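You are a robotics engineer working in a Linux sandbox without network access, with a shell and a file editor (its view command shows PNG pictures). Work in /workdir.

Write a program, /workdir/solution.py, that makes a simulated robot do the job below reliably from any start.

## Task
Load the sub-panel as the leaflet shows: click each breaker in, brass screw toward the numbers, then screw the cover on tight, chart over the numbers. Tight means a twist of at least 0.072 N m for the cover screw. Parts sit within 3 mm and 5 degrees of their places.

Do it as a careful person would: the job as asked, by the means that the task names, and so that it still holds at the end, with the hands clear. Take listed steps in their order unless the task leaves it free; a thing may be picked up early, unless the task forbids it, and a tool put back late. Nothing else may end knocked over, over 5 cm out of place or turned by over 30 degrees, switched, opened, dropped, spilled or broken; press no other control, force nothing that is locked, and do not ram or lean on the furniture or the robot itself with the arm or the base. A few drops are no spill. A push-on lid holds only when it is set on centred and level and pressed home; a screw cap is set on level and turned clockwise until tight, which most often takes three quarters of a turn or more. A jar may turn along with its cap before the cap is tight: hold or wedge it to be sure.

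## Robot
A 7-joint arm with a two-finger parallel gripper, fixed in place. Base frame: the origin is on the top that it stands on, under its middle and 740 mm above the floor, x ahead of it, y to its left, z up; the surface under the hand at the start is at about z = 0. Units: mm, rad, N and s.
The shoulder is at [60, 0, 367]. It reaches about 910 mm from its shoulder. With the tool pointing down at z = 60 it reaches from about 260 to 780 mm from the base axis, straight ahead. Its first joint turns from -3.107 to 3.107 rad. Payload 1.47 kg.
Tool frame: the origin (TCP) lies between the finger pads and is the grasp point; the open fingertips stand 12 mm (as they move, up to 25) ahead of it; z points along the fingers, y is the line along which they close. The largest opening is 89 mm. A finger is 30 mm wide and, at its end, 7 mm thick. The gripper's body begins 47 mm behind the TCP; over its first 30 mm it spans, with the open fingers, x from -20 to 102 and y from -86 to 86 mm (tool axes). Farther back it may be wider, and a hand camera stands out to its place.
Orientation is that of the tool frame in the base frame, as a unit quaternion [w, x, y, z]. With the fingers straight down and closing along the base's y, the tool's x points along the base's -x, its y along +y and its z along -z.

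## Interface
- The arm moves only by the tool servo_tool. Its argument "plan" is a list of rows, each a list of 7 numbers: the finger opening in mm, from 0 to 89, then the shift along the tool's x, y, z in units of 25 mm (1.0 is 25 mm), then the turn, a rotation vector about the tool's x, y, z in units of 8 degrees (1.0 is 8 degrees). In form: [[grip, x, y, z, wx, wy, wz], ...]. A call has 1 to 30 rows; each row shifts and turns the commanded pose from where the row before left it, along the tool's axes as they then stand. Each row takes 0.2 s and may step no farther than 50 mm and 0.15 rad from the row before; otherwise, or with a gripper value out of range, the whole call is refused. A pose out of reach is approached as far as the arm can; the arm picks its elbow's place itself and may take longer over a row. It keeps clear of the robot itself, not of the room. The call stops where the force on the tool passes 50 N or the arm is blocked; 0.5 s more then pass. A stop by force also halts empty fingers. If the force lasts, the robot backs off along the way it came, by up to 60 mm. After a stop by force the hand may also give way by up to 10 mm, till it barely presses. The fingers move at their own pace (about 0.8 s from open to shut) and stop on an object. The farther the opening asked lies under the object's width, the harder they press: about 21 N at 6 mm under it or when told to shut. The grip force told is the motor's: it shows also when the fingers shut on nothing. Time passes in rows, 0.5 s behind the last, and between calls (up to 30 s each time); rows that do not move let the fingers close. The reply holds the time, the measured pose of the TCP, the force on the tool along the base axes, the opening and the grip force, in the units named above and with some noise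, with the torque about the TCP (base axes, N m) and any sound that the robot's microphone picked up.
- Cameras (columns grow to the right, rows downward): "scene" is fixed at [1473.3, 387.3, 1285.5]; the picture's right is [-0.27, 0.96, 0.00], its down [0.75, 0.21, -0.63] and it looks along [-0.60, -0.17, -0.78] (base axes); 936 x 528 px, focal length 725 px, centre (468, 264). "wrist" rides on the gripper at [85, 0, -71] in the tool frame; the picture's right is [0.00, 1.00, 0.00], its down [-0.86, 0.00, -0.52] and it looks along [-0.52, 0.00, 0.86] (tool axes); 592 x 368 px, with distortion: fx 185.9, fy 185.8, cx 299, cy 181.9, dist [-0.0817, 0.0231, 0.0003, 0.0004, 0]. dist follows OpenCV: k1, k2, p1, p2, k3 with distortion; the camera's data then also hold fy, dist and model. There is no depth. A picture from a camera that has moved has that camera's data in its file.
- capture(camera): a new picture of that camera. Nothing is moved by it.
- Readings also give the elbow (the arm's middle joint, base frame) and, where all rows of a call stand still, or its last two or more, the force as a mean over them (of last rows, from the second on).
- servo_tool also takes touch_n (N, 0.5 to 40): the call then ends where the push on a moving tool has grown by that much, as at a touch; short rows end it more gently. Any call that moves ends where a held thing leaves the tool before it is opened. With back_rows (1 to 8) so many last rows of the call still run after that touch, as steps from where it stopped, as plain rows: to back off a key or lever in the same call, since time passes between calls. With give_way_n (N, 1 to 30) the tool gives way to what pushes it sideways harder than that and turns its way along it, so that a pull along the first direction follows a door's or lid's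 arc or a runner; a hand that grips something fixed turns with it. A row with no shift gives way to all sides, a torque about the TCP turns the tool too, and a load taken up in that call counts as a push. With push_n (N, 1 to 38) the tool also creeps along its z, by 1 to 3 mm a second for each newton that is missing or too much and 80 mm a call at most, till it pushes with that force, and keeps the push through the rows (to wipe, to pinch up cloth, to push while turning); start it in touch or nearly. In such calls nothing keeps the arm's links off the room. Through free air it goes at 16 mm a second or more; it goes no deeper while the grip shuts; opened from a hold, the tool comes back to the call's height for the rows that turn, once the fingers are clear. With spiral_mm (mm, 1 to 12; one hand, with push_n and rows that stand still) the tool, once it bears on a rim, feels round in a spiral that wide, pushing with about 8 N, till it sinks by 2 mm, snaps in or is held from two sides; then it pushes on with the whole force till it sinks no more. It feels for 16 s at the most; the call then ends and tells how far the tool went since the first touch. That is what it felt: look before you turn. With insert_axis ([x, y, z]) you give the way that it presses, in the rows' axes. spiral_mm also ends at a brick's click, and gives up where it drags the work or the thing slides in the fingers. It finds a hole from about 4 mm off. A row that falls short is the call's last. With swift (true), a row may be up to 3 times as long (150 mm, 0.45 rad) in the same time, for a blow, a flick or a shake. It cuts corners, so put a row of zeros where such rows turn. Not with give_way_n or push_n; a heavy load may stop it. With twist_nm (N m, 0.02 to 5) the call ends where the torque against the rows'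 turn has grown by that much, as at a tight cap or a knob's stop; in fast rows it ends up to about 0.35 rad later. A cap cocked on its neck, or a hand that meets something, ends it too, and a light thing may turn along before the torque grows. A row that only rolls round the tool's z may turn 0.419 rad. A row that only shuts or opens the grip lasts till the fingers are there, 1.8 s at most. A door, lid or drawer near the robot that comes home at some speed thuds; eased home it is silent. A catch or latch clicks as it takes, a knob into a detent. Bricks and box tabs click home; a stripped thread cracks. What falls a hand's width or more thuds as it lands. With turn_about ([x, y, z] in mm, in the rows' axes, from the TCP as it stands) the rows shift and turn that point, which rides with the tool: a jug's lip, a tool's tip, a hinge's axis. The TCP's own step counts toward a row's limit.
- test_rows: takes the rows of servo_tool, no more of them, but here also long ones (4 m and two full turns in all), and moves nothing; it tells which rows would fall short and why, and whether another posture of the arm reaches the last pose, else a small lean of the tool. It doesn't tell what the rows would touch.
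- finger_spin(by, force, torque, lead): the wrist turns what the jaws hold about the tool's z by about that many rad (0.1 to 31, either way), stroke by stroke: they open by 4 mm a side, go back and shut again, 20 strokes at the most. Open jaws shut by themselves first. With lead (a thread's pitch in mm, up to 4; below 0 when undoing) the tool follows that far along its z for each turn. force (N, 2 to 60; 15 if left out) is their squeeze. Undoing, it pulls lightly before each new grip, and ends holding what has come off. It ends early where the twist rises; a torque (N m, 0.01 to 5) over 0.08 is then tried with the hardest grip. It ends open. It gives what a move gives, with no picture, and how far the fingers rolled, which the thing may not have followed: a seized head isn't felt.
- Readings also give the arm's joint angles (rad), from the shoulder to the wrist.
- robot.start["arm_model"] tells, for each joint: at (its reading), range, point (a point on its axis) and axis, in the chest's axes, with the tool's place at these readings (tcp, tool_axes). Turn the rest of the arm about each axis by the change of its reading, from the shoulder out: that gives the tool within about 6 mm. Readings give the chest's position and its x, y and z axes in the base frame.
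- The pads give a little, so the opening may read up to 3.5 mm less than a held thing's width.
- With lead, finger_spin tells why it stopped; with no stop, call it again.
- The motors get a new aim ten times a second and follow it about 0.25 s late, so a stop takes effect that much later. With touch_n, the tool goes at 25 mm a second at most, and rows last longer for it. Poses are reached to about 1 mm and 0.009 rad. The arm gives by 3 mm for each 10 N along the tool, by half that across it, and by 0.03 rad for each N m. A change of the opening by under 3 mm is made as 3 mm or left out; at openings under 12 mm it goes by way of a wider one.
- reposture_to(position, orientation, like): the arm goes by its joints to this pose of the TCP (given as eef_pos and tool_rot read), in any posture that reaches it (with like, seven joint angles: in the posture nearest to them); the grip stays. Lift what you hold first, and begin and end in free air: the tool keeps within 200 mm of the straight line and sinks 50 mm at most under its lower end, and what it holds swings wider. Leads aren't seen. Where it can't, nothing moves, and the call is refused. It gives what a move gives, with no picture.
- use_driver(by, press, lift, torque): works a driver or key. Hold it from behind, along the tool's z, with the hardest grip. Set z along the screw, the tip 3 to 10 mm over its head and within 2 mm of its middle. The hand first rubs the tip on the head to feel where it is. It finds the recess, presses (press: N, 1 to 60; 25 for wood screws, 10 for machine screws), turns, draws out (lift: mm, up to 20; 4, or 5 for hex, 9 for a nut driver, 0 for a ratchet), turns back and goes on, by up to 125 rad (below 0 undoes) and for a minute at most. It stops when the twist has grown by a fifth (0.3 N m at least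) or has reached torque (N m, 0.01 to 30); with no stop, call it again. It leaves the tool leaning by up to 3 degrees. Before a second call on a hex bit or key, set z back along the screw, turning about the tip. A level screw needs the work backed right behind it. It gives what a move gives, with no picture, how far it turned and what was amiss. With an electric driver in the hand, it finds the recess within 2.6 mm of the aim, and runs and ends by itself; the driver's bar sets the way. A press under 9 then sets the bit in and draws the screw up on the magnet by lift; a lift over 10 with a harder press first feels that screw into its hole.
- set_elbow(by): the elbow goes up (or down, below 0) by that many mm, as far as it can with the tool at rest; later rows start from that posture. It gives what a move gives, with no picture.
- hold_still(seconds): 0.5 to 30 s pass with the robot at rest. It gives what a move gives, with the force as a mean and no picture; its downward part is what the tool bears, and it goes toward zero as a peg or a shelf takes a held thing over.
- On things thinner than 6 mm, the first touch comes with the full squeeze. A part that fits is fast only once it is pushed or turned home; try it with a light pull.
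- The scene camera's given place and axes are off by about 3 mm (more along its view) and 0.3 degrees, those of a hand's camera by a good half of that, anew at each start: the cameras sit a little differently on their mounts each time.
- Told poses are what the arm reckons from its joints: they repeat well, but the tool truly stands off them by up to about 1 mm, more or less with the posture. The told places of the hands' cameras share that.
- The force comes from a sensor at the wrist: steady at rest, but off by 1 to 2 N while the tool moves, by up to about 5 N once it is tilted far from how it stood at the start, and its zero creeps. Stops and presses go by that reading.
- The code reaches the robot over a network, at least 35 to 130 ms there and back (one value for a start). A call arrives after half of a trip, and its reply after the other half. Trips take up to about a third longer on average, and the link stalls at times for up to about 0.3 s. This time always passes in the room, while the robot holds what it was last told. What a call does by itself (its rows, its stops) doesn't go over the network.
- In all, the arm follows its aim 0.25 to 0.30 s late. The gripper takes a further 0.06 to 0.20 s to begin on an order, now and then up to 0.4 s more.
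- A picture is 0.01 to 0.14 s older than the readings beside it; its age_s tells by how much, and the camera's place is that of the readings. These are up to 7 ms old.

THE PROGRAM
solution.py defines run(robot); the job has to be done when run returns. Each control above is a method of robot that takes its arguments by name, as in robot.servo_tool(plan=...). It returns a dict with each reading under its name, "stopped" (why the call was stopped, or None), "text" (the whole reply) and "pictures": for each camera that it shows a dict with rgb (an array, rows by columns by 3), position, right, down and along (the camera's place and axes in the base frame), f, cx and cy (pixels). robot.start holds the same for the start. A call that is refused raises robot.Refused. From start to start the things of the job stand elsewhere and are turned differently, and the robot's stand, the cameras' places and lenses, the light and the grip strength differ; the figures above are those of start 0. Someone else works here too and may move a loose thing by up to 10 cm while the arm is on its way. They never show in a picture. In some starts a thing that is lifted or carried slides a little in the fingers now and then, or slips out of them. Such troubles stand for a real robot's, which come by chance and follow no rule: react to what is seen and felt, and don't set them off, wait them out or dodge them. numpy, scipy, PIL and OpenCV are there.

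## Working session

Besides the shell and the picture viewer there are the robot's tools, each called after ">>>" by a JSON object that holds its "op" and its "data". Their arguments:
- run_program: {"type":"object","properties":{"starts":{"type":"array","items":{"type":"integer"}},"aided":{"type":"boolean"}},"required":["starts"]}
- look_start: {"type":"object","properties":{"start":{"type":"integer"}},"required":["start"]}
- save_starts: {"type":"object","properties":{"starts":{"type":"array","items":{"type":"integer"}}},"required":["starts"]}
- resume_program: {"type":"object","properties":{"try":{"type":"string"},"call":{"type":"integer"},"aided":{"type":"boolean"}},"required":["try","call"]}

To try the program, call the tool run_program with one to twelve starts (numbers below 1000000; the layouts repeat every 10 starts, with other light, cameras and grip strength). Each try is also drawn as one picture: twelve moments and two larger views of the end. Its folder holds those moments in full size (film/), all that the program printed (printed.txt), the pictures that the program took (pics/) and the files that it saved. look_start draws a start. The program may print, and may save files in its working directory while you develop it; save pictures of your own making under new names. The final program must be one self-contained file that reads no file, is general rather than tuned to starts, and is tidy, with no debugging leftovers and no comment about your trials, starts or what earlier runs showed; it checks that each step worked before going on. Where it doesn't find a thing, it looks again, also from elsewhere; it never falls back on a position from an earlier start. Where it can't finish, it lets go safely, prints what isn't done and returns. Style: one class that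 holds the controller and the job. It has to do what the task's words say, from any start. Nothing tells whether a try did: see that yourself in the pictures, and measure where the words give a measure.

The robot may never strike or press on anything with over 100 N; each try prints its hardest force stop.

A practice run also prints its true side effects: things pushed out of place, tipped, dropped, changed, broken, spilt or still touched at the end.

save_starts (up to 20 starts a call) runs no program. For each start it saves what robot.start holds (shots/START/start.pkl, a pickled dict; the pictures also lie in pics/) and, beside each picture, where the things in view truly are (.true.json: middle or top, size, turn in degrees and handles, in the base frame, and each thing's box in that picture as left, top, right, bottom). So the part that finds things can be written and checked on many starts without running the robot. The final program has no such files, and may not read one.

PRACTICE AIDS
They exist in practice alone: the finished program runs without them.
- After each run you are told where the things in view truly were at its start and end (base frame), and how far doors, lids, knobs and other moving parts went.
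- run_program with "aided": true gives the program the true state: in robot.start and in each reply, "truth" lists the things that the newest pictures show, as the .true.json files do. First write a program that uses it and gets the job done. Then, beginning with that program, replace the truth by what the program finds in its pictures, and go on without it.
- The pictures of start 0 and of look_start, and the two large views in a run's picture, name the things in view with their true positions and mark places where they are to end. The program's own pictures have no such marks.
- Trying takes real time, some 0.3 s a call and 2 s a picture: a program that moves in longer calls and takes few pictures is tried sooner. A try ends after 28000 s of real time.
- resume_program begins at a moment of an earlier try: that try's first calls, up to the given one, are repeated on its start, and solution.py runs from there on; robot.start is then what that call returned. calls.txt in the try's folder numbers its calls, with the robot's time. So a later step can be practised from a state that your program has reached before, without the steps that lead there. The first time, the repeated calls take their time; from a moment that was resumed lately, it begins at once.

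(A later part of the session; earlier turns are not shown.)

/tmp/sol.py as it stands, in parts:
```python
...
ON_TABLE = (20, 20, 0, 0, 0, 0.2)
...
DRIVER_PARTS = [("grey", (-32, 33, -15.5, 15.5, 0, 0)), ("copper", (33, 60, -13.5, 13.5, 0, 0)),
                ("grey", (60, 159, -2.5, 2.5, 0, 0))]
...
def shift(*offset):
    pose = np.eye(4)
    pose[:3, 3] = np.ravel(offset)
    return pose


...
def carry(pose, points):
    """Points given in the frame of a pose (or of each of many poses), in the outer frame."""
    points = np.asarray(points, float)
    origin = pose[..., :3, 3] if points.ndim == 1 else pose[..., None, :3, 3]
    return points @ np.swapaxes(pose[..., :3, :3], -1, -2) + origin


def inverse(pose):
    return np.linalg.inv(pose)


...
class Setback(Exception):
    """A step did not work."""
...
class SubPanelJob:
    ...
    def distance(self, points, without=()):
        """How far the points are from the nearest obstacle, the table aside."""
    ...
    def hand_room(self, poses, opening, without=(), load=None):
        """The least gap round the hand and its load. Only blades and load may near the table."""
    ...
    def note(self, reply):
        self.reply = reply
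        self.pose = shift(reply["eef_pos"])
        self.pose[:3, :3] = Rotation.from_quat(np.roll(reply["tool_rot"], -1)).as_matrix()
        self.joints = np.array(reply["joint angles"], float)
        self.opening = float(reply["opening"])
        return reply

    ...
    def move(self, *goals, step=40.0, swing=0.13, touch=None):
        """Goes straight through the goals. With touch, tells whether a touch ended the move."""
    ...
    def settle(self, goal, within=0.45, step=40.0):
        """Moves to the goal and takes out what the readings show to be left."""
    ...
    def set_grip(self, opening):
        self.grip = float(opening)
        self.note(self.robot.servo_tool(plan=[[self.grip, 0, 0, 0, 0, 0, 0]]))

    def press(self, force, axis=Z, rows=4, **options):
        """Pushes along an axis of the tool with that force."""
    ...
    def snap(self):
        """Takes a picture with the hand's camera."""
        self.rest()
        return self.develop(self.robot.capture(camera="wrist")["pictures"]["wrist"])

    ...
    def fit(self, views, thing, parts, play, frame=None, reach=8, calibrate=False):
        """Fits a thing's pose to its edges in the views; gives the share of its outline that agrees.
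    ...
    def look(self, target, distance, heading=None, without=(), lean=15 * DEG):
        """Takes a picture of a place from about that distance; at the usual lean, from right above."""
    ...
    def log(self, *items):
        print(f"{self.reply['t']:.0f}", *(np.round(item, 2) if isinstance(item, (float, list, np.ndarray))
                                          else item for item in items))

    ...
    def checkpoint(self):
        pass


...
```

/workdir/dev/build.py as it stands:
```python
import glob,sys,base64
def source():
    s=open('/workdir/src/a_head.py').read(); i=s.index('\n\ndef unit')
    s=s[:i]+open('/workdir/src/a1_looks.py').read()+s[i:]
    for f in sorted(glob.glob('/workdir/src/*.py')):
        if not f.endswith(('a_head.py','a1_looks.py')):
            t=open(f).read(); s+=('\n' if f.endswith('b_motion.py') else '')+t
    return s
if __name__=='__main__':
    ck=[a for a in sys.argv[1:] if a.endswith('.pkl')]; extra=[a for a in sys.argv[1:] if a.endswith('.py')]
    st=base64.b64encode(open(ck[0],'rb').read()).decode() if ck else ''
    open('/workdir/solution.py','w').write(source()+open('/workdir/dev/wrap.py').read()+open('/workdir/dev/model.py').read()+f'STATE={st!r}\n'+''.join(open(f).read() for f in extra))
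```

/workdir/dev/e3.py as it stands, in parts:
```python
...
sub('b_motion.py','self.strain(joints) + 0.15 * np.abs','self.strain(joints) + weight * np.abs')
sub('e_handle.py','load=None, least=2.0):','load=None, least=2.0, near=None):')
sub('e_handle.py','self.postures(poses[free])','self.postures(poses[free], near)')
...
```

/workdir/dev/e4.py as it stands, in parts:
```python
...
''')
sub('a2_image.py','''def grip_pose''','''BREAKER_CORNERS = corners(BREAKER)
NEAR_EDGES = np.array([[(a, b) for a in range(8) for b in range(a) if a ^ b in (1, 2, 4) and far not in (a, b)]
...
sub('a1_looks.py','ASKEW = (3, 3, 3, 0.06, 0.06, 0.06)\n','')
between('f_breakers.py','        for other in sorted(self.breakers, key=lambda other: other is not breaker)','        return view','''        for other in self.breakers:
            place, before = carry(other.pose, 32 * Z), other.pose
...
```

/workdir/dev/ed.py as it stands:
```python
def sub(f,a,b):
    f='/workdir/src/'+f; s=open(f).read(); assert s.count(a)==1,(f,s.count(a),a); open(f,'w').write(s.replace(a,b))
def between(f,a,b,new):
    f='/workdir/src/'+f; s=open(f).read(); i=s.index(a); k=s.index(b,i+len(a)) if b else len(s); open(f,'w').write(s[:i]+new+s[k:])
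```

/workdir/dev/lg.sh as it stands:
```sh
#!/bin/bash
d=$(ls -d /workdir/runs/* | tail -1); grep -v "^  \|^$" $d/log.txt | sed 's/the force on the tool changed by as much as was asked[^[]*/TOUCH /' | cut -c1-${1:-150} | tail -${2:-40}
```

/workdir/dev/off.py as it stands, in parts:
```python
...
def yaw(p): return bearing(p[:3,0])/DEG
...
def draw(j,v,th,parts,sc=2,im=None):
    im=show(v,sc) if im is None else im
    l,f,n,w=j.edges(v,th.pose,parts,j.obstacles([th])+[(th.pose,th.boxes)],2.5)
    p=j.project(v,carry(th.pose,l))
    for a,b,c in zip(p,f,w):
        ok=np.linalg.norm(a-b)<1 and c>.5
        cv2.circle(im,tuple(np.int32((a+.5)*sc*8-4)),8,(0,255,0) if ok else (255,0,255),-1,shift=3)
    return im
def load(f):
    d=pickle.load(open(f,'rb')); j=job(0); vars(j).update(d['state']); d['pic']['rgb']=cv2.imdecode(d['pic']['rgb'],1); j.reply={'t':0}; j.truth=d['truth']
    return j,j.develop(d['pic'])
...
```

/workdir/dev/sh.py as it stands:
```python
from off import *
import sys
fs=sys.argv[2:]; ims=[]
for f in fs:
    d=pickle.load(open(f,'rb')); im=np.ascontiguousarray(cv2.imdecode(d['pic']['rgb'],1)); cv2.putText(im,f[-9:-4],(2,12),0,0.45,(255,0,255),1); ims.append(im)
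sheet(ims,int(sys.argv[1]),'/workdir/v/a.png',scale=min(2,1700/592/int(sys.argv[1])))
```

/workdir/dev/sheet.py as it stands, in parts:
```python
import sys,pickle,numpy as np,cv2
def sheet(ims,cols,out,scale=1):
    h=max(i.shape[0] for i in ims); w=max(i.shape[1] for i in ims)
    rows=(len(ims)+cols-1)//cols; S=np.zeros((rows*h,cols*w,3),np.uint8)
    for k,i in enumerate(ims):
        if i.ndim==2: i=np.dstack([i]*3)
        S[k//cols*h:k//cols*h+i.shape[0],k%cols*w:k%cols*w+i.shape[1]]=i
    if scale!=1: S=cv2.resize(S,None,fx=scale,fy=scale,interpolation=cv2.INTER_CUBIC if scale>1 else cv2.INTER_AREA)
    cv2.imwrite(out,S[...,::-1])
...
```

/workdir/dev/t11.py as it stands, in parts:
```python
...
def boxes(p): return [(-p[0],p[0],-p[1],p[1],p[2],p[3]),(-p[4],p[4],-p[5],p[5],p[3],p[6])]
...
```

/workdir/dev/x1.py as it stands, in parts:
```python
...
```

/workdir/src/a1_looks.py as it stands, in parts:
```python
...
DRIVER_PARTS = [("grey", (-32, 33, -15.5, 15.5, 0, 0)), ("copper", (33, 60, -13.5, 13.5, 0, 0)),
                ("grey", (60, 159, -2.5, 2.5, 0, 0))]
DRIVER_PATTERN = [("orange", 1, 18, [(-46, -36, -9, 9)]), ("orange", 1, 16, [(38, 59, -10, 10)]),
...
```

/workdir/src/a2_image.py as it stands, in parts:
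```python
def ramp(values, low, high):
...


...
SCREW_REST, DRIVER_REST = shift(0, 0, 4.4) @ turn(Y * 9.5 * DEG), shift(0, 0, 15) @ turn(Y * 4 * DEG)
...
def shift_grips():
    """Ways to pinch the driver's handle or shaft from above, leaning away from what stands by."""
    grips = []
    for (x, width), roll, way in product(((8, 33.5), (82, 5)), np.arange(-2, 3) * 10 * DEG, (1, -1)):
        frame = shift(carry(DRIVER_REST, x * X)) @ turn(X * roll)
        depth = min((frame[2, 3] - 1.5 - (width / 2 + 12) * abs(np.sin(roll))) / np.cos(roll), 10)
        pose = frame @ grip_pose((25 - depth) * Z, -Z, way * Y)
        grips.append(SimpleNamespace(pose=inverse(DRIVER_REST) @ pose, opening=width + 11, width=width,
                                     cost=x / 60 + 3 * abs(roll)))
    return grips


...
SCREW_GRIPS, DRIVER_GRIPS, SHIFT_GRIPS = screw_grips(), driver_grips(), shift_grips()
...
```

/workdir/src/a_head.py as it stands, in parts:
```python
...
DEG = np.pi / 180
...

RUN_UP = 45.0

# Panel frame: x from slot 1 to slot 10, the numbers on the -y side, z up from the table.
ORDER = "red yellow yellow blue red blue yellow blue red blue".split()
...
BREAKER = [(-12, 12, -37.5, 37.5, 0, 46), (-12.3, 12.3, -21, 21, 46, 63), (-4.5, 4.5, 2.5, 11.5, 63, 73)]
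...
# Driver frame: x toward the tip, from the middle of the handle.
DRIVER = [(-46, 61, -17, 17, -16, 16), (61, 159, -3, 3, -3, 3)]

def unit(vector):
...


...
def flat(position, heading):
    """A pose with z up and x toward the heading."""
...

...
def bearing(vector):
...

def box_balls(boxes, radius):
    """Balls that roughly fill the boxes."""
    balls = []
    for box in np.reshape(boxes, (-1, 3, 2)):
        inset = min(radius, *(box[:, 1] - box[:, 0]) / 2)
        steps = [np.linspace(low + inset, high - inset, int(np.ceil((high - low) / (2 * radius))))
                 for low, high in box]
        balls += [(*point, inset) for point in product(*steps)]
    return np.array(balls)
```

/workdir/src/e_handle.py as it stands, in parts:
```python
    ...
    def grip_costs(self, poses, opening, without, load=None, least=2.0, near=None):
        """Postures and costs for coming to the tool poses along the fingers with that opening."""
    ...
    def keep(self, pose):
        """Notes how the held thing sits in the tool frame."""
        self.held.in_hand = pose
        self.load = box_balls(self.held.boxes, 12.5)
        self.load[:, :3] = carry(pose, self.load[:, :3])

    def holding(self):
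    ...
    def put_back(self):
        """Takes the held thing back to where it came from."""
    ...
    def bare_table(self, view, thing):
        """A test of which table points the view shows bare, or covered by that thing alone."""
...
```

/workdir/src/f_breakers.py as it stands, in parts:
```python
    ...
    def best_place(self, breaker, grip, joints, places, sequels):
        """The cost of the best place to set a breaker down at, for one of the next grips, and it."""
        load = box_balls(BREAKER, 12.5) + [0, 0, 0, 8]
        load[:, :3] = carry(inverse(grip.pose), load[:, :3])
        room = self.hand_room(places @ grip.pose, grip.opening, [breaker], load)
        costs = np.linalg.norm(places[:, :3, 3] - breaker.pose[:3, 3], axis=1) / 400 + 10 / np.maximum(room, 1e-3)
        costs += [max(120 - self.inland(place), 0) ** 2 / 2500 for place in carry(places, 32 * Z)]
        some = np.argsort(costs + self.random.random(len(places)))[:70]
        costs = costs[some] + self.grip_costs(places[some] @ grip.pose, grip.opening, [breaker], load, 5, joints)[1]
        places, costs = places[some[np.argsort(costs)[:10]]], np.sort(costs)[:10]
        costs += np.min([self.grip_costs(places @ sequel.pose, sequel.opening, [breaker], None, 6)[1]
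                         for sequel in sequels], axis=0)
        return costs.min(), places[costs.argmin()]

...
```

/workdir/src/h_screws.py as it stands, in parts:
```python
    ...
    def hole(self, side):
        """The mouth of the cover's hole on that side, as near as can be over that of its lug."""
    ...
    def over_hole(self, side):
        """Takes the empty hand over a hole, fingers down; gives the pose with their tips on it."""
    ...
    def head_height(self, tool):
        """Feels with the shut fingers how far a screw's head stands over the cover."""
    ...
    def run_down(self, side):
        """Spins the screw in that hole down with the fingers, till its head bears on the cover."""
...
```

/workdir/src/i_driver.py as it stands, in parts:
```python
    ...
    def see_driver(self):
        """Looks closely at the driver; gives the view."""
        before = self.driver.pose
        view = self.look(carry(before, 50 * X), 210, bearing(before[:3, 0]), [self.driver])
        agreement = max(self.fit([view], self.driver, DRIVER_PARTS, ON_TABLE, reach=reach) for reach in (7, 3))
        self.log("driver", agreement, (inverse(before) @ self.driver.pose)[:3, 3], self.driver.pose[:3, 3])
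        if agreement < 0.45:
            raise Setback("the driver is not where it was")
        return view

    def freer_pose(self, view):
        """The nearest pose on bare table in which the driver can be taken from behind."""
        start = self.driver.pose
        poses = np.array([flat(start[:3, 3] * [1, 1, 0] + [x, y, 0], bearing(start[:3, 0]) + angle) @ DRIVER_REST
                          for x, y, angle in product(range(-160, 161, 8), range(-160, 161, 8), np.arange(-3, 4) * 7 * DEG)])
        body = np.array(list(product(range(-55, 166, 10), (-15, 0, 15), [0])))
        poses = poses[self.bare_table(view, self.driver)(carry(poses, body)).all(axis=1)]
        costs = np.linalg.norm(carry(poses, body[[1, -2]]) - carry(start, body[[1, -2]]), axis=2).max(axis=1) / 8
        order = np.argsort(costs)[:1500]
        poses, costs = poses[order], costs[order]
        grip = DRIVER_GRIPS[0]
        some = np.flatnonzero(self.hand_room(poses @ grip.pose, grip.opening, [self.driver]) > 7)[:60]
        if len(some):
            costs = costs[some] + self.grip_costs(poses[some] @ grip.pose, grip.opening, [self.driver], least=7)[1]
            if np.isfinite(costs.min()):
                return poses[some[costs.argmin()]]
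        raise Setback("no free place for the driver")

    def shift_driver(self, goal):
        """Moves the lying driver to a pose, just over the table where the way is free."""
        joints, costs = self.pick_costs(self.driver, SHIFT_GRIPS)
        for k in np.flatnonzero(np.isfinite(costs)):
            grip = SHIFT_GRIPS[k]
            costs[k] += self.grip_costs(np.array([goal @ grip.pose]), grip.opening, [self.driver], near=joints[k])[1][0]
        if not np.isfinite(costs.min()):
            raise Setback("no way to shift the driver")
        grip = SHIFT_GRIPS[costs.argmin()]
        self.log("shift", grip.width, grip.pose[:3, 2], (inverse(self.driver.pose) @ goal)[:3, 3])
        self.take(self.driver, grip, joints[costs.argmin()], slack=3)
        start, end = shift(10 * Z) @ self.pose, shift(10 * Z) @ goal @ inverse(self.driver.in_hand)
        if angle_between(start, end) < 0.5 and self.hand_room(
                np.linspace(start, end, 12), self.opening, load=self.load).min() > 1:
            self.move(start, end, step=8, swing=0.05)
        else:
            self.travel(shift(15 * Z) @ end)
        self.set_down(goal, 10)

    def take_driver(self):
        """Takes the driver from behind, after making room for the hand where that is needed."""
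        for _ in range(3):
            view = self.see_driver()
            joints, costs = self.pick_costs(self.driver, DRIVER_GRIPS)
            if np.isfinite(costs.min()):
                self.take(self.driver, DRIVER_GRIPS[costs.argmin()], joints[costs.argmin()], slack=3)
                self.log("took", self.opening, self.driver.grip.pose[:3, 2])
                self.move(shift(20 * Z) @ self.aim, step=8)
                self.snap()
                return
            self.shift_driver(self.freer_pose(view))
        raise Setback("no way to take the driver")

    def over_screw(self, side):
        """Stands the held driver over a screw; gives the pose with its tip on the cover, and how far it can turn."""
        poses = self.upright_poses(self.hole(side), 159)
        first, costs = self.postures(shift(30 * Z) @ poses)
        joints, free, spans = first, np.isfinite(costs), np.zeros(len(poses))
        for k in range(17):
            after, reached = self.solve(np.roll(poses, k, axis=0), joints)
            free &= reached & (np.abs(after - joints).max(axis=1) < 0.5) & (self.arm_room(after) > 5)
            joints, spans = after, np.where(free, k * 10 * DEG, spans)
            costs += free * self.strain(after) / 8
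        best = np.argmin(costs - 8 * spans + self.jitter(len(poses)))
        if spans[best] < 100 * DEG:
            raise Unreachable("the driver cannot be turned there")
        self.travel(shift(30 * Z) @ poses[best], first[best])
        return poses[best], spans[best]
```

>>> {"op": "resume_program", "data": {"try": "027_start35", "call": 1053, "aided": true}}

```text
start 35: the program ran to its end; ended at 1781 s after 11 calls; force stops 0; side effects: none; picture: runs/028_start35/film.png
truly, at the start (base frame, mm): grey sub-panel middle [605.0, 18.0, 33.0], turned 45.0 degrees; sub-panel cover middle [749.0, 326.0, 29.0], turned -46.0 degrees; twenty amp breaker middle [352.0, -429.0, 12.0], turned -29.0 degrees; ground fault breaker middle [348.0, -80.0, 12.0], turned 35.0 degrees; ground fault breaker middle [523.0, -220.0, 12.0], turned -58.0 degrees; fifteen amp breaker middle [365.0, 57.0, 12.0], turned -159.0 degrees; twenty amp breaker middle [473.0, -348.0, 12.0], turned -48.0 degrees; fifteen amp breaker middle [281.0, -356.0, 12.0], turned 49.0 degrees; ground fault breaker middle [564.0, 250.0, 12.0], turned 46.0 degrees; fifteen amp breaker middle [489.0, 187.0, 12.0], turned 54.0 degrees; twenty amp breaker middle [429.0, -272.0, 12.0], turned 132.0 degrees; fifteen amp breaker middle [349.0, -241.0, 12.0], turned 121.0 degrees; cover screw middle [413.0, 87.0, 4.0], turned -174.0 degrees; cross screwdriver middle [682.0, -121.0, 15.0], turned 38.0 degrees; leaflet middle [318.0, 260.0, 133.0], turned 41.0 degrees
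truly, at the end (base frame, mm): grey sub-panel middle [605.0, 18.0, 33.0], turned 45.0 degrees; sub-panel cover middle [605.0, 18.0, 79.0], turned 45.0 degrees; twenty amp breaker middle [596.0, 9.0, 53.0], turned 45.0 degrees; ground fault breaker middle [542.0, -45.0, 53.0], turned 45.0 degrees; ground fault breaker middle [632.0, 45.0, 53.0], turned 45.0 degrees; fifteen amp breaker middle [685.0, 99.0, 53.0], turned 45.0 degrees; twenty amp breaker middle [524.0, -63.0, 53.0], turned 45.0 degrees; fifteen amp breaker middle [578.0, -9.0, 53.0], turned 45.0 degrees; ground fault breaker middle [560.0, -27.0, 53.0], turned 45.0 degrees; fifteen amp breaker middle [614.0, 27.0, 53.0], turned 45.0 degrees; twenty amp breaker middle [667.0, 81.0, 53.0], turned 45.0 degrees; fifteen amp breaker middle [650.0, 63.0, 53.0], turned 45.0 degrees; cover screw middle [670.0, -47.0, 65.0], turned 144.0 degrees; cross screwdriver middle [681.0, -121.0, 15.0], turned 38.0 degrees
^^^^^^^^^^^^^^^^^^^^^^^^^^^^^^^^^^^^^^^^^^^^^
  File "solution.py", line 1175, in take
    raise Setback("the fingers shut on the wrong width")
<run_path>.Setback: the fingers shut on the wrong width

filled 10 calls 1064
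```

```bash
cd /workdir/dev; ./lg.sh 170 12; d=../runs/028_start35; cut -c1-200 $d/trace.txt | tail -7; cat > /tmp/t.py <<'E'
import sys; sys.path.insert(0,'/workdir/dev')
from off import *
j,v=load(sorted(glob.glob('/workdir/runs/028_start35/v*.pkl'))[0])
im0=draw(j,v,j.driver,DRIVER_PARTS,3)
for r in (7,3): print(j.fit([v],j.driver,DRIVER_PARTS,ON_TABLE,reach=r))
print(carry(j.driver.pose,56.5*X),yaw(j.driver.pose),[t for t in j.truth if 'driver' in t['name']])
cv2.imwrite('/workdir/v/a.png',draw(j,v,j.driver,DRIVER_PARTS,3)[100:900,400:1400,::-1])
E
python3 /tmp/t.py
```

```text
1056 t1770 driver 0.75 [-4.94  0.61 -0.35] [ 631.74 -158.61   15.  ]
1056 t1770 shift 5 [ 0.07  0.17 -0.98] [  6.13 -44.84   0.43]
1063 t1780 width 6.1
1064 t1781 Traceback (most recent call last):
<run_path>.Setback: the fingers shut on the wrong width
1064 t1781 END 5.4 1.34
1058 reposture_to {} t=1773.2 eef_pos=[703.5, -117.9, 72.4] ft_force=[0.7, 1.1, 0.0] torque=[-0.15, 0.11, 0.04] opening=16.0
1059 servo_tool {'plan': (3, [-0.0, -0.0, 27.0], 16.0), 'touch_n': 5} t=1774.8 eef_pos=[700.9, -114.0, 46.4] ft_force=[0.5, 0.9, 0.2] torque=[-0.14, 0.09, 0.04] opening=16.0
1060 servo_tool {'plan': (1, [0.0, 0.0, 0.0], 16.0)} t=1775.6 eef_pos=[700.7, -114.4, 46.5] ft_force=[0.7, 0.9, 0.2] torque=[-0.13, 0.11, 0.03] opening=16.0
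1061 servo_tool {'plan': (9, [0.0, 0.0, 18.0], 16.0), 'touch_n': 3} t=1778.0 eef_pos=[698.7, -111.8, 28.5] ft_force=[0.8, 0.8, 0.1] torque=[-0.12, 0.12, 0.04] opening=16.0
1062 servo_tool {'plan': (1, [0.0, 0.0, 0.0], 16.0)} t=1778.8 eef_pos=[698.7, -111.8, 28.5] ft_force=[0.5, 0.9, 0.2] torque=[-0.14, 0.08, 0.03] opening=16.0
1063 servo_tool {'plan': (1, [0.0, 0.0, 0.0], 0.0)} t=1779.9 eef_pos=[698.7, -111.8, 28.4] ft_force=[1.0, 0.9, 0.1] torque=[-0.15, 0.14, 0.04] opening=6.1
1064 servo_tool {'plan': (1, [0.0, 0.0, 0.0], 16.0)} t=1780.9 eef_pos=[698.7, -111.8, 28.3] ft_force=[0.8, 0.9, 0.2] torque=[-0.14, 0.11, 0.04] opening=16.0
0.7587069528749244
0.6943024661117543
[ 676.55 -124.62   11.06] 37.198779270318596 [{'name': 'cross screwdriver', 'centre': [682.0, -121.0, 15.0], 'size': [204.0, 34.0, 31.0], 'yaw': 38.0, 'tilt': 0, 'foot_top_z': [0.0, 31.0], 'handles': [[637.0, -156.0, 15.0]]}]
```

View /workdir/v/a.png

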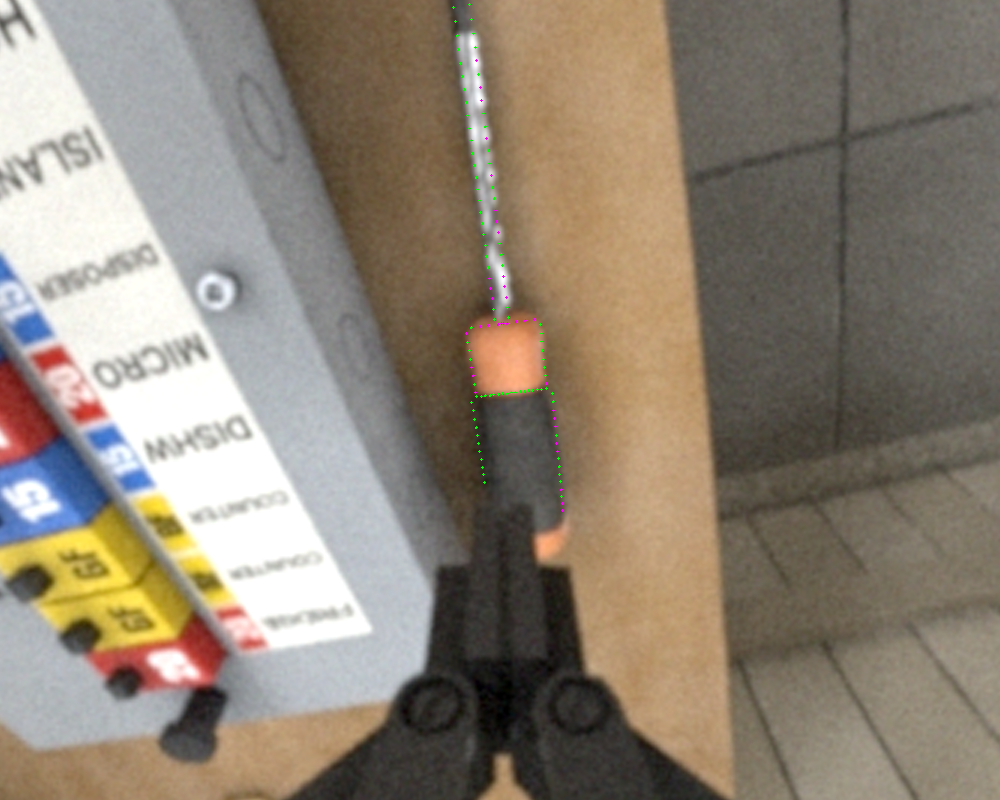

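```bash
cd /workdir/dev; cat > /tmp/e.py <<'E'
from ed import *
sub('a2_image.py','(82, 5))','(82, 6.4))')
sub('a1_looks.py','(60, 159, -2.5, 2.5, 0, 0)','(60, 159, -3.1, 3.1, 0, 0)')
sub('i_driver.py','''        before = self.driver.pose
        view =''','''        before = self.driver.pose
        self.set_grip(89)
        view =''')
sub('i_driver.py','''        self.log("driver", agreement''','''        eye = carry(inverse(self.driver.pose), self.eye(view))
        self.driver.pose = self.driver.pose @ shift(14 * (eye[0] - 33) / eye[2] * X)  # The bands show on the handle's top.
        self.log("driver", agreement''')
E
PYTHONPATH=. python3 /tmp/e.py; cat >> /tmp/t.py <<'E'
eye = carry(inverse(j.driver.pose), j.eye(v)); print(eye, carry(j.driver.pose,(56.5+14*(eye[0]-33)/eye[2])*X))
E
python3 /tmp/t.py; python3 build.py ../runs/027_start35/ck_1053.pkl x1.py
```

```text
0.7987176644676554
0.7907534315584173
[ 676.73 -124.8    11.06] 37.15958935305802 [{'name': 'cross screwdriver', 'centre': [682.0, -121.0, 15.0], 'size': [204.0, 34.0, 31.0], 'yaw': 38.0, 'tilt': 0, 'foot_top_z': [0.0, 31.0], 'handles': [[637.0, -156.0, 15.0]]}]
[110.01  -6.62 199.32] [ 681.03 -121.54   10.68]
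```

>>> {"op": "resume_program", "data": {"try": "027_start35", "call": 1053, "aided": true}}

```text
start 35: the program ran to its end; ended at 1938 s after 144 calls; force stops 0; side effects: subpanel driver is still touched; picture: runs/029_start35/film.png
truly, at the start (base frame, mm): grey sub-panel middle [605.0, 18.0, 33.0], turned 45.0 degrees; sub-panel cover middle [749.0, 326.0, 29.0], turned -46.0 degrees; twenty amp breaker middle [352.0, -429.0, 12.0], turned -29.0 degrees; ground fault breaker middle [348.0, -80.0, 12.0], turned 35.0 degrees; ground fault breaker middle [523.0, -220.0, 12.0], turned -58.0 degrees; fifteen amp breaker middle [365.0, 57.0, 12.0], turned -159.0 degrees; twenty amp breaker middle [473.0, -348.0, 12.0], turned -48.0 degrees; fifteen amp breaker middle [281.0, -356.0, 12.0], turned 49.0 degrees; ground fault breaker middle [564.0, 250.0, 12.0], turned 46.0 degrees; fifteen amp breaker middle [489.0, 187.0, 12.0], turned 54.0 degrees; twenty amp breaker middle [429.0, -272.0, 12.0], turned 132.0 degrees; fifteen amp breaker middle [349.0, -241.0, 12.0], turned 121.0 degrees; cover screw middle [413.0, 87.0, 4.0], turned -174.0 degrees; cross screwdriver middle [682.0, -121.0, 15.0], turned 38.0 degrees; leaflet middle [318.0, 260.0, 133.0], turned 41.0 degrees
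truly, at the end (base frame, mm): grey sub-panel middle [605.0, 18.0, 33.0], turned 45.0 degrees; sub-panel cover middle [605.0, 18.0, 79.0], turned 45.0 degrees; twenty amp breaker middle [596.0, 9.0, 53.0], turned 45.0 degrees; ground fault breaker middle [542.0, -45.0, 53.0], turned 45.0 degrees; ground fault breaker middle [632.0, 45.0, 53.0], turned 45.0 degrees; fifteen amp breaker middle [685.0, 99.0, 53.0], turned 45.0 degrees; twenty amp breaker middle [524.0, -63.0, 53.0], turned 45.0 degrees; fifteen amp breaker middle [578.0, -9.0, 53.0], turned 45.0 degrees; ground fault breaker middle [560.0, -27.0, 53.0], turned 45.0 degrees; fifteen amp breaker middle [614.0, 27.0, 53.0], turned 45.0 degrees; twenty amp breaker middle [667.0, 81.0, 53.0], turned 45.0 degrees; fifteen amp breaker middle [650.0, 63.0, 53.0], turned 45.0 degrees; cover screw middle [670.0, -47.0, 65.0], turned 144.0 degrees; cover screw middle [540.0, 83.0, 63.0], turned -163.0 degrees; cross screwdriver middle [538.0, 92.0, 206.0], turned 45.0 degrees; leaflet middle [318.0, 260.0, 133.0], turned 41.0 degrees
filled 10 calls 1197
```

```bash
cd /workdir/dev; ./lg.sh 120 46; d=../runs/029_start35; python3 sh.py 2 $(ls $d/v*.pkl | tail -4)
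```

```text
1057 t1771 driver 0.74 [ 0.15 -0.26 -0.37] [ 636.26 -156.13   14.62]
1057 t1771 shift 6.4 [ 0.07  0.17 -0.98] [ -5.32 -46.35   0.01]
1078 t1798 driver 0.77 [-0.73 -0.59 -0.06] [ 660.24 -196.73   14.47]
1086 t1810 took 32.7 [ 0.9   0.   -0.44]
1089 t1812 CHECKPOINT 1089 filled 10
1089 t1812 carry True 0.0 44 0.0 1.0 250.44
1090 t1818 over 160.0 [ 0.52  0.52 -0.31  1.57 -0.05  1.48 -0.47]
1092 t1819 CHECKPOINT 1092 filled 10
1094 t1822 probe -9 0 [-9.19 -0.37  1.56] [0.7 0.6 0.5]
1097 t1827 probe -8 0 [-8.12  0.42  1.55] [0.9 0.5 0.4]
1100 t1830 probe -7 0 [-7.47 -0.52  4.05] [ 0.9  0.5 -0.8]
1103 t1833 probe -6 0 [-5.95  0.95  4.97] [ 0.6  0.3 -0.1]
1106 t1836 probe -5 0 [-4.79 -0.16  5.67] [0.7 0.4 0.4]
1109 t1839 probe -4 0 [-4.39  0.45  5.79] [0.8 0.5 0.4]
1112 t1842 probe -3 0 [-2.02 -0.71  4.18] [1.3 0.3 0. ]
1115 t1846 probe -2 0 [-1.54 -1.17  4.11] [1.3 0.5 0. ]
1118 t1849 probe -1 0 [-2.79  0.51  5.87] [0.8 0.4 0.4]
1121 t1852 probe 0 0 [0.13 0.48 5.66] [1.  0.3 0.2]
1124 t1855 probe 1 0 [ 1.16 -0.21  5.75] [0.9 0.4 0.2]
1127 t1858 probe 2 0 [1.6  0.47 5.75] [0.9 0.5 0.3]
1130 t1862 probe 3 0 [4.13 0.2  4.26] [ 1.6  1.4 -0.4]
1133 t1865 probe 4 0 [ 3.1  -0.88  5.76] [0.7 0.5 0.2]
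1136 t1869 probe 5 0 [ 5.03 -0.21  1.45] [1.  0.4 0.4]
1139 t1873 probe 6 0 [5.31 1.25 1.69] [0.9 0.5 0.4]
1142 t1877 probe 7 0 [ 6.22 -0.31  1.69] [0.9 0.4 0.4]
1145 t1881 probe 8 0 [ 8.27 -0.14  1.54] [0.8 0.5 0.2]
1148 t1885 probe 9 0 [ 9.27 -0.54  1.4 ] [1.  0.5 0.2]
1151 t1889 probe 0 -7 [-1.73 -8.51  3.09] [ 1.9 -0.8 -0.2]
1154 t1892 probe 0 -6 [ 0.67 -3.54  5.63] [0.8 0.4 0.6]
1157 t1895 probe 0 -5 [-0.24 -5.34  5.88] [1.1 0.4 0.2]
1160 t1898 probe 0 -4 [-0.67 -3.98  5.99] [0.9 0.3 0.3]
1163 t1901 probe 0 -3 [ 0.71 -2.62  5.7 ] [1.  0.5 0.3]
1166 t1904 probe 0 -2 [-0.76 -2.07  5.39] [ 0.7  0.4 -0.6]
1169 t1907 probe 0 -1 [ 0.02 -1.29  5.59] [1.1 0.5 0.5]
1172 t1910 probe 0 0 [ 0.07 -0.15  5.69] [0.9 0.4 0.3]
1175 t1913 probe 0 1 [0.17 2.29 5.72] [0.9 0.5 0.3]
1178 t1916 probe 0 2 [0.87 0.35 5.71] [0.8 0.4 0.5]
1181 t1919 probe 0 3 [0.13 2.91 5.66] [1.1 0.4 0.5]
1184 t1924 probe 0 4 [-0.98  4.53  1.57] [0.7 0.5 0.4]
1187 t1927 probe 0 5 [0.18 4.83 1.56] [0.9 0.7 0. ]
1190 t1932 probe 0 6 [-0.49  6.18  1.58] [0.9 0.4 0.5]
1193 t1936 probe 0 7 [-0.36  6.2   1.36] [1.  0.5 0.2]
1197 t1938 END 73.92 2.8
```

View /workdir/v/a.png

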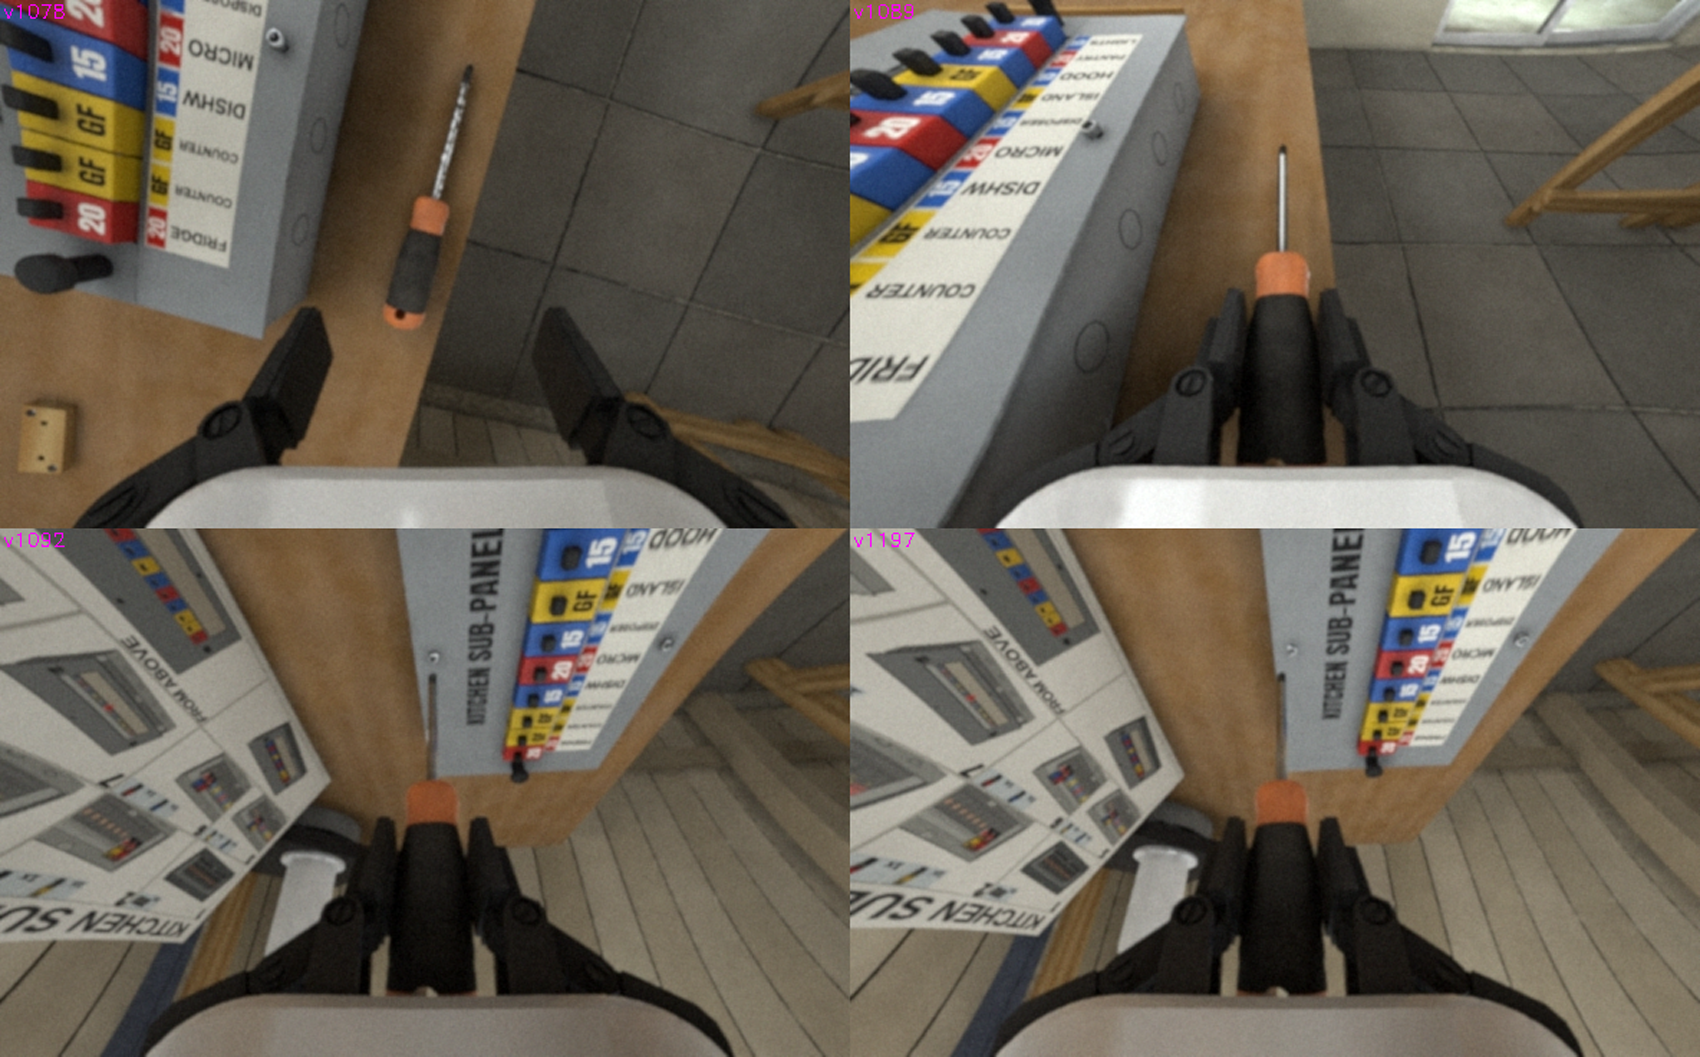

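```bash
cd /workdir/dev; cat > /tmp/e.py <<'E'
from ed import *
between('i_driver.py','    def freer_pose','    def shift_driver','''    def freer_pose(self):
        """The nearest pose, well away from the table's edge, in which the driver can be taken from behind."""
        start, grip = self.driver.pose, DRIVER_GRIPS[0]
        heading = bearing(start[:3, 0])
        bare = self.bare_table(self.look(carry(start, -60 * X), 360, heading + np.pi), self.driver)
        poses = np.array([flat([start[0, 3] + x, start[1, 3] + y, 0], heading + angle) @ DRIVER_REST for x, y, angle
                          in product(range(-252, 253, 12), range(-252, 253, 12), np.arange(-2, 3) * 12 * DEG)])
        around = carry(poses, list(product(range(-70, 171, 12), range(-48, 49, 12), [0]))) * [1, 1, 0]
        poses = poses[(bare(around) | (self.distance(around, [self.driver]) < 45)).all(axis=1)]
        ends = [-46 * X, 159 * X]
        costs = np.linalg.norm(carry(poses, ends) - carry(start, ends), axis=2).sum(axis=1) / 40
        room = self.hand_room(poses @ grip.pose, grip.opening, [self.driver], self.balls(DRIVER, inverse(grip.pose)))
        some = [k for k in np.argsort(costs) if room[k] > 7][:60]
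        if some:
            costs = costs[some] + self.grip_costs(poses[some] @ grip.pose, grip.opening, [self.driver], least=7)[1]
            if np.isfinite(costs.min()):
                return poses[some[costs.argmin()]]
        raise Setback("no free place for the driver")

''')
sub('i_driver.py','self.balls(DRIVER, inverse(grip.pose))','box_balls(DRIVER, 12.5, inverse(grip.pose))')
sub('a_head.py','''def box_balls(boxes, radius):
    """Balls that roughly fill the boxes."""''','''def box_balls(boxes, radius, pose=np.eye(4)):
    """Balls that roughly fill the boxes of a thing in that pose."""''')
sub('a_head.py','balls += [(*point, inset) for','balls += [(*carry(pose, point), inset) for')
sub('e_handle.py','''        self.load = box_balls(self.held.boxes, 12.5)
        self.load[:, :3] = carry(pose, self.load[:, :3])
''','''        self.load = box_balls(self.held.boxes, 12.5, pose)
''')
sub('f_breakers.py','''        load = box_balls(BREAKER, 12.5) + [0, 0, 0, 8]
        load[:, :3] = carry(inverse(grip.pose), load[:, :3])
''','''        load = box_balls(BREAKER, 12.5, inverse(grip.pose)) + [0, 0, 0, 8]
''')
sub('i_driver.py','; gives the view."""','."""')
sub('i_driver.py','''was")
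        return view
''','''was")
''')
sub('i_driver.py','            view = self.see_driver()\n','            self.see_driver()\n')
sub('i_driver.py','self.freer_pose(view)','self.freer_pose()')
sub('i_driver.py','''                self.move(shift(20 * Z) @ self.aim, step=8)
                self.snap()
''','')
sub('a_head.py','DRIVER = [','TIP = 159.0\nDRIVER = [')
sub('a_head.py','(61, 159, -3, 3, -3, 3)','(61, TIP, -3, 3, -3, 3)')
sub('a_head.py','RUN_UP = 45.0\n','RUN_UP = 45.0\nTIGHT = 0.18  # N m; the job asks for 0.072 at least.\n')
open('/workdir/src/i_driver.py','a').write('''
    def tip(self):
        return carry(self.pose @ self.driver.in_hand, TIP * X)

    def feel(self, tool, above):
        """Lowers the driver from above a tool pose till it touches; gives how far off the pose that is."""
        self.move(shift((tool[2, 3] + above - self.aim[2, 3]) * Z) @ self.aim, shift(above * Z) @ tool, step=10)
        if not (self.move(shift(-above * Z) @ tool, step=0.9, touch=2) and self.holding()):
            raise Setback("the driver's tip is not where it should be")
        return (self.pose - tool)[:3, 3]

    def wind(self, angle):
        """Turns the driver clockwise about its tip while pressing it; gives the twist on it."""
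        axis, rows = self.driver.in_hand[:3, 0], int(abs(angle) / (2.5 * DEG)) + 1
        reply = self.note(self.robot.servo_tool(
            plan=[[self.grip, 0, 0, 0, *(axis * angle / rows / (8 * DEG)).tolist()]] * rows, push_n=9.0,
            insert_axis=axis.tolist(), turn_about=carry(self.driver.in_hand, TIP * X).tolist()))
        self.aim = self.pose.copy()
        if not self.holding():
            raise Setback("the driver has slipped out")
        return reply["torque"][2] - np.cross(self.tip() - self.pose[:3, 3], reply["ft_force"])[2] / 1000

    def turn_tight(self, span):
        """Turns the screw under the driver by that angle at most; tells whether it came tight."""
        slack, twist, turned = np.mean([self.wind(0) for _ in range(3)]), 0.0, 0.0
        while turned < span and twist < TIGHT:
            step = (4 if twist > 0.06 else 8) * DEG
            twist, turned = self.wind(step) - slack, turned + step
            self.log("wind", turned / DEG, twist, self.tip(), self.reply["ft_force"], self.reply["stopped"], self.reply.get("heard"))
            if twist >= TIGHT:
                twist = self.wind(0) - slack
        self.log("twist", twist)
        for _ in range(8 * int(twist > 0.06)):
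            if self.wind(-3 * DEG) - slack < 0.06:
                break
        self.press(1, self.driver.in_hand[:3, 0])
        self.move(shift(25 * Z) @ self.pose, step=4)
        return twist >= TIGHT

    def tighten(self, side):
        """Feels for the recess of the screw on that side, and turns the screw tight.

        Each touch tells cover, head or recess by its height; that narrows down where the screw is.
        """
        tool, span = self.over_screw(side)
        level = self.feel(shift(-25 * side * self.panel.pose[:3, 1]) @ tool, 14)[2]
        tool = shift(level * Z) @ tool
        grid = np.array(list(product(np.arange(-16, 16.1, 0.25), np.arange(-7, 7.1, 0.25))))
        odds = np.exp(-(grid ** 2).sum(axis=1) / 5) + 0.03 * np.exp(-((grid / [9, 3]) ** 2).sum(axis=1))
        places = grid @ [unit(np.cross(tool[:3, 1], Z)), tool[:3, 1] * [1, 1, 0]]
        for _ in range(45):
            touch = self.feel(shift(places[odds.argmax()]) @ tool, 8)
            self.log("touch", grid[odds.argmax()], touch)
            apart = np.linalg.norm((places - touch)[:, :2], axis=1)
            cover, head = ramp(apart, 5, 6.8), ramp(apart, 0.5, 1.7) * (1 - ramp(apart, 4.8, 6))
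            odds *= 0.03 + (cover if touch[2] < 0.8 else head if touch[2] > 3.3 else 0.4 * (1 - cover - head))
            odds /= odds.sum()
            if 0.8 <= touch[2] <= 3.3 and odds[apart < 2].sum() > 0.3:
                self.keep(inverse(self.pose) @ shift((self.hole(side) - self.tip()) * [1, 1, 0] - level * Z)
                          @ self.pose @ self.driver.in_hand)
                return self.turn_tight(span)
        return False

    def return_driver(self):
        """Lays the driver back where it was found."""
        if self.held:
            self.put_back()
        ends = [-46 * X, TIP * X]
        for _ in range(4):
            self.see_driver()
            if np.abs(carry(self.driver.pose, ends) - carry(self.driver_home, ends)).max() < 20:
                return
            self.shift_driver(self.driver_home)
        raise Setback("the driver is not back in its place")
''')
sub('i_driver.py','self.hole(side), 159)','self.hole(side), TIP)')
sub('i_driver.py','[-46 * X, 159 * X]','[-46 * X, TIP * X]')
E
PYTHONPATH=. python3 /tmp/e.py
cat > x1.py <<'E'
def experiment(j):
    j.tries=0; j.shunned=[]; j.driver_home=j.driver.pose
    j.run_down(-1)
    j.take_driver(); j.checkpoint()
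    for side in (1,-1):
        for _ in range(3):
            if j.tighten(side): break
    j.return_driver()
E
cat > /tmp/e.py <<'E'
from ed import *
between('h_screws.py','    def run_down',None,'''    def run_down(self, side):
        """Spins the screw in that hole down with the fingers, till its head bears on the cover."""
        stalled = False
        for _ in range(8):
            tool = self.over_hole(side)
            height = self.head_height(tool)
            if height < 2.5:
                raise Setback("the screw is not in its hole")
            if height < 4.9 and stalled:
                return
            self.set_grip(22)
            self.settle(shift((height - 3.3) * Z) @ tool, step=5)
            self.set_grip(0)
            self.log("grip", self.opening, self.reply["ft_force"])
            self.press(3)
            reply = self.note(self.robot.finger_spin(by=float(min((height - 3) / 0.8 * 2 * np.pi, 31)),
                                                     force=15, torque=0.055, lead=0.8))
            self.log("spin", reply.get("fingers rolled"), reply.get("strokes"), reply["stopped"], (self.pose - tool)[:3, 3])
            stalled = reply["stopped"] or height < 4.5
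            self.aim, self.grip = self.pose.copy(), 22.0
            self.move(shift(20 * Z) @ self.aim)
        raise Setback("the screw does not go down")
''')
E
PYTHONPATH=. python3 /tmp/e.py; python3 build.py ../runs/027_start35/ck_1053.pkl x1.py
```

```text
(no output)
```

>>> {"op": "resume_program", "data": {"try": "027_start35", "call": 1053, "aided": true}}

```text
start 35: the program ran to its end; ended at 2077 s after 180 calls; force stops 0; side effects: none; picture: runs/030_start35/film.png
truly, at the start (base frame, mm): grey sub-panel middle [605.0, 18.0, 33.0], turned 45.0 degrees; sub-panel cover middle [749.0, 326.0, 29.0], turned -46.0 degrees; twenty amp breaker middle [352.0, -429.0, 12.0], turned -29.0 degrees; ground fault breaker middle [348.0, -80.0, 12.0], turned 35.0 degrees; ground fault breaker middle [523.0, -220.0, 12.0], turned -58.0 degrees; fifteen amp breaker middle [365.0, 57.0, 12.0], turned -159.0 degrees; twenty amp breaker middle [473.0, -348.0, 12.0], turned -48.0 degrees; fifteen amp breaker middle [281.0, -356.0, 12.0], turned 49.0 degrees; ground fault breaker middle [564.0, 250.0, 12.0], turned 46.0 degrees; fifteen amp breaker middle [489.0, 187.0, 12.0], turned 54.0 degrees; twenty amp breaker middle [429.0, -272.0, 12.0], turned 132.0 degrees; fifteen amp breaker middle [349.0, -241.0, 12.0], turned 121.0 degrees; cover screw middle [413.0, 87.0, 4.0], turned -174.0 degrees; cross screwdriver middle [682.0, -121.0, 15.0], turned 38.0 degrees; leaflet middle [318.0, 260.0, 133.0], turned 41.0 degrees
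truly, at the end (base frame, mm): grey sub-panel middle [605.0, 18.0, 33.0], turned 45.0 degrees; sub-panel cover middle [605.0, 18.0, 79.0], turned 45.0 degrees; twenty amp breaker middle [596.0, 9.0, 53.0], turned 45.0 degrees; ground fault breaker middle [542.0, -45.0, 53.0], turned 45.0 degrees; ground fault breaker middle [632.0, 45.0, 53.0], turned 45.0 degrees; fifteen amp breaker middle [685.0, 99.0, 53.0], turned 45.0 degrees; twenty amp breaker middle [524.0, -63.0, 53.0], turned 45.0 degrees; fifteen amp breaker middle [578.0, -9.0, 53.0], turned 45.0 degrees; ground fault breaker middle [560.0, -27.0, 53.0], turned 45.0 degrees; fifteen amp breaker middle [614.0, 27.0, 53.0], turned 45.0 degrees; twenty amp breaker middle [668.0, 81.0, 53.0], turned 45.0 degrees; fifteen amp breaker middle [650.0, 63.0, 53.0], turned 45.0 degrees; cover screw middle [670.0, -47.0, 63.0], turned -169.0 degrees; cover screw middle [540.0, 83.0, 63.0], turned 81.0 degrees; cross screwdriver middle [683.0, -117.0, 15.0], turned 38.0 degrees
filled 10 calls 1233
```

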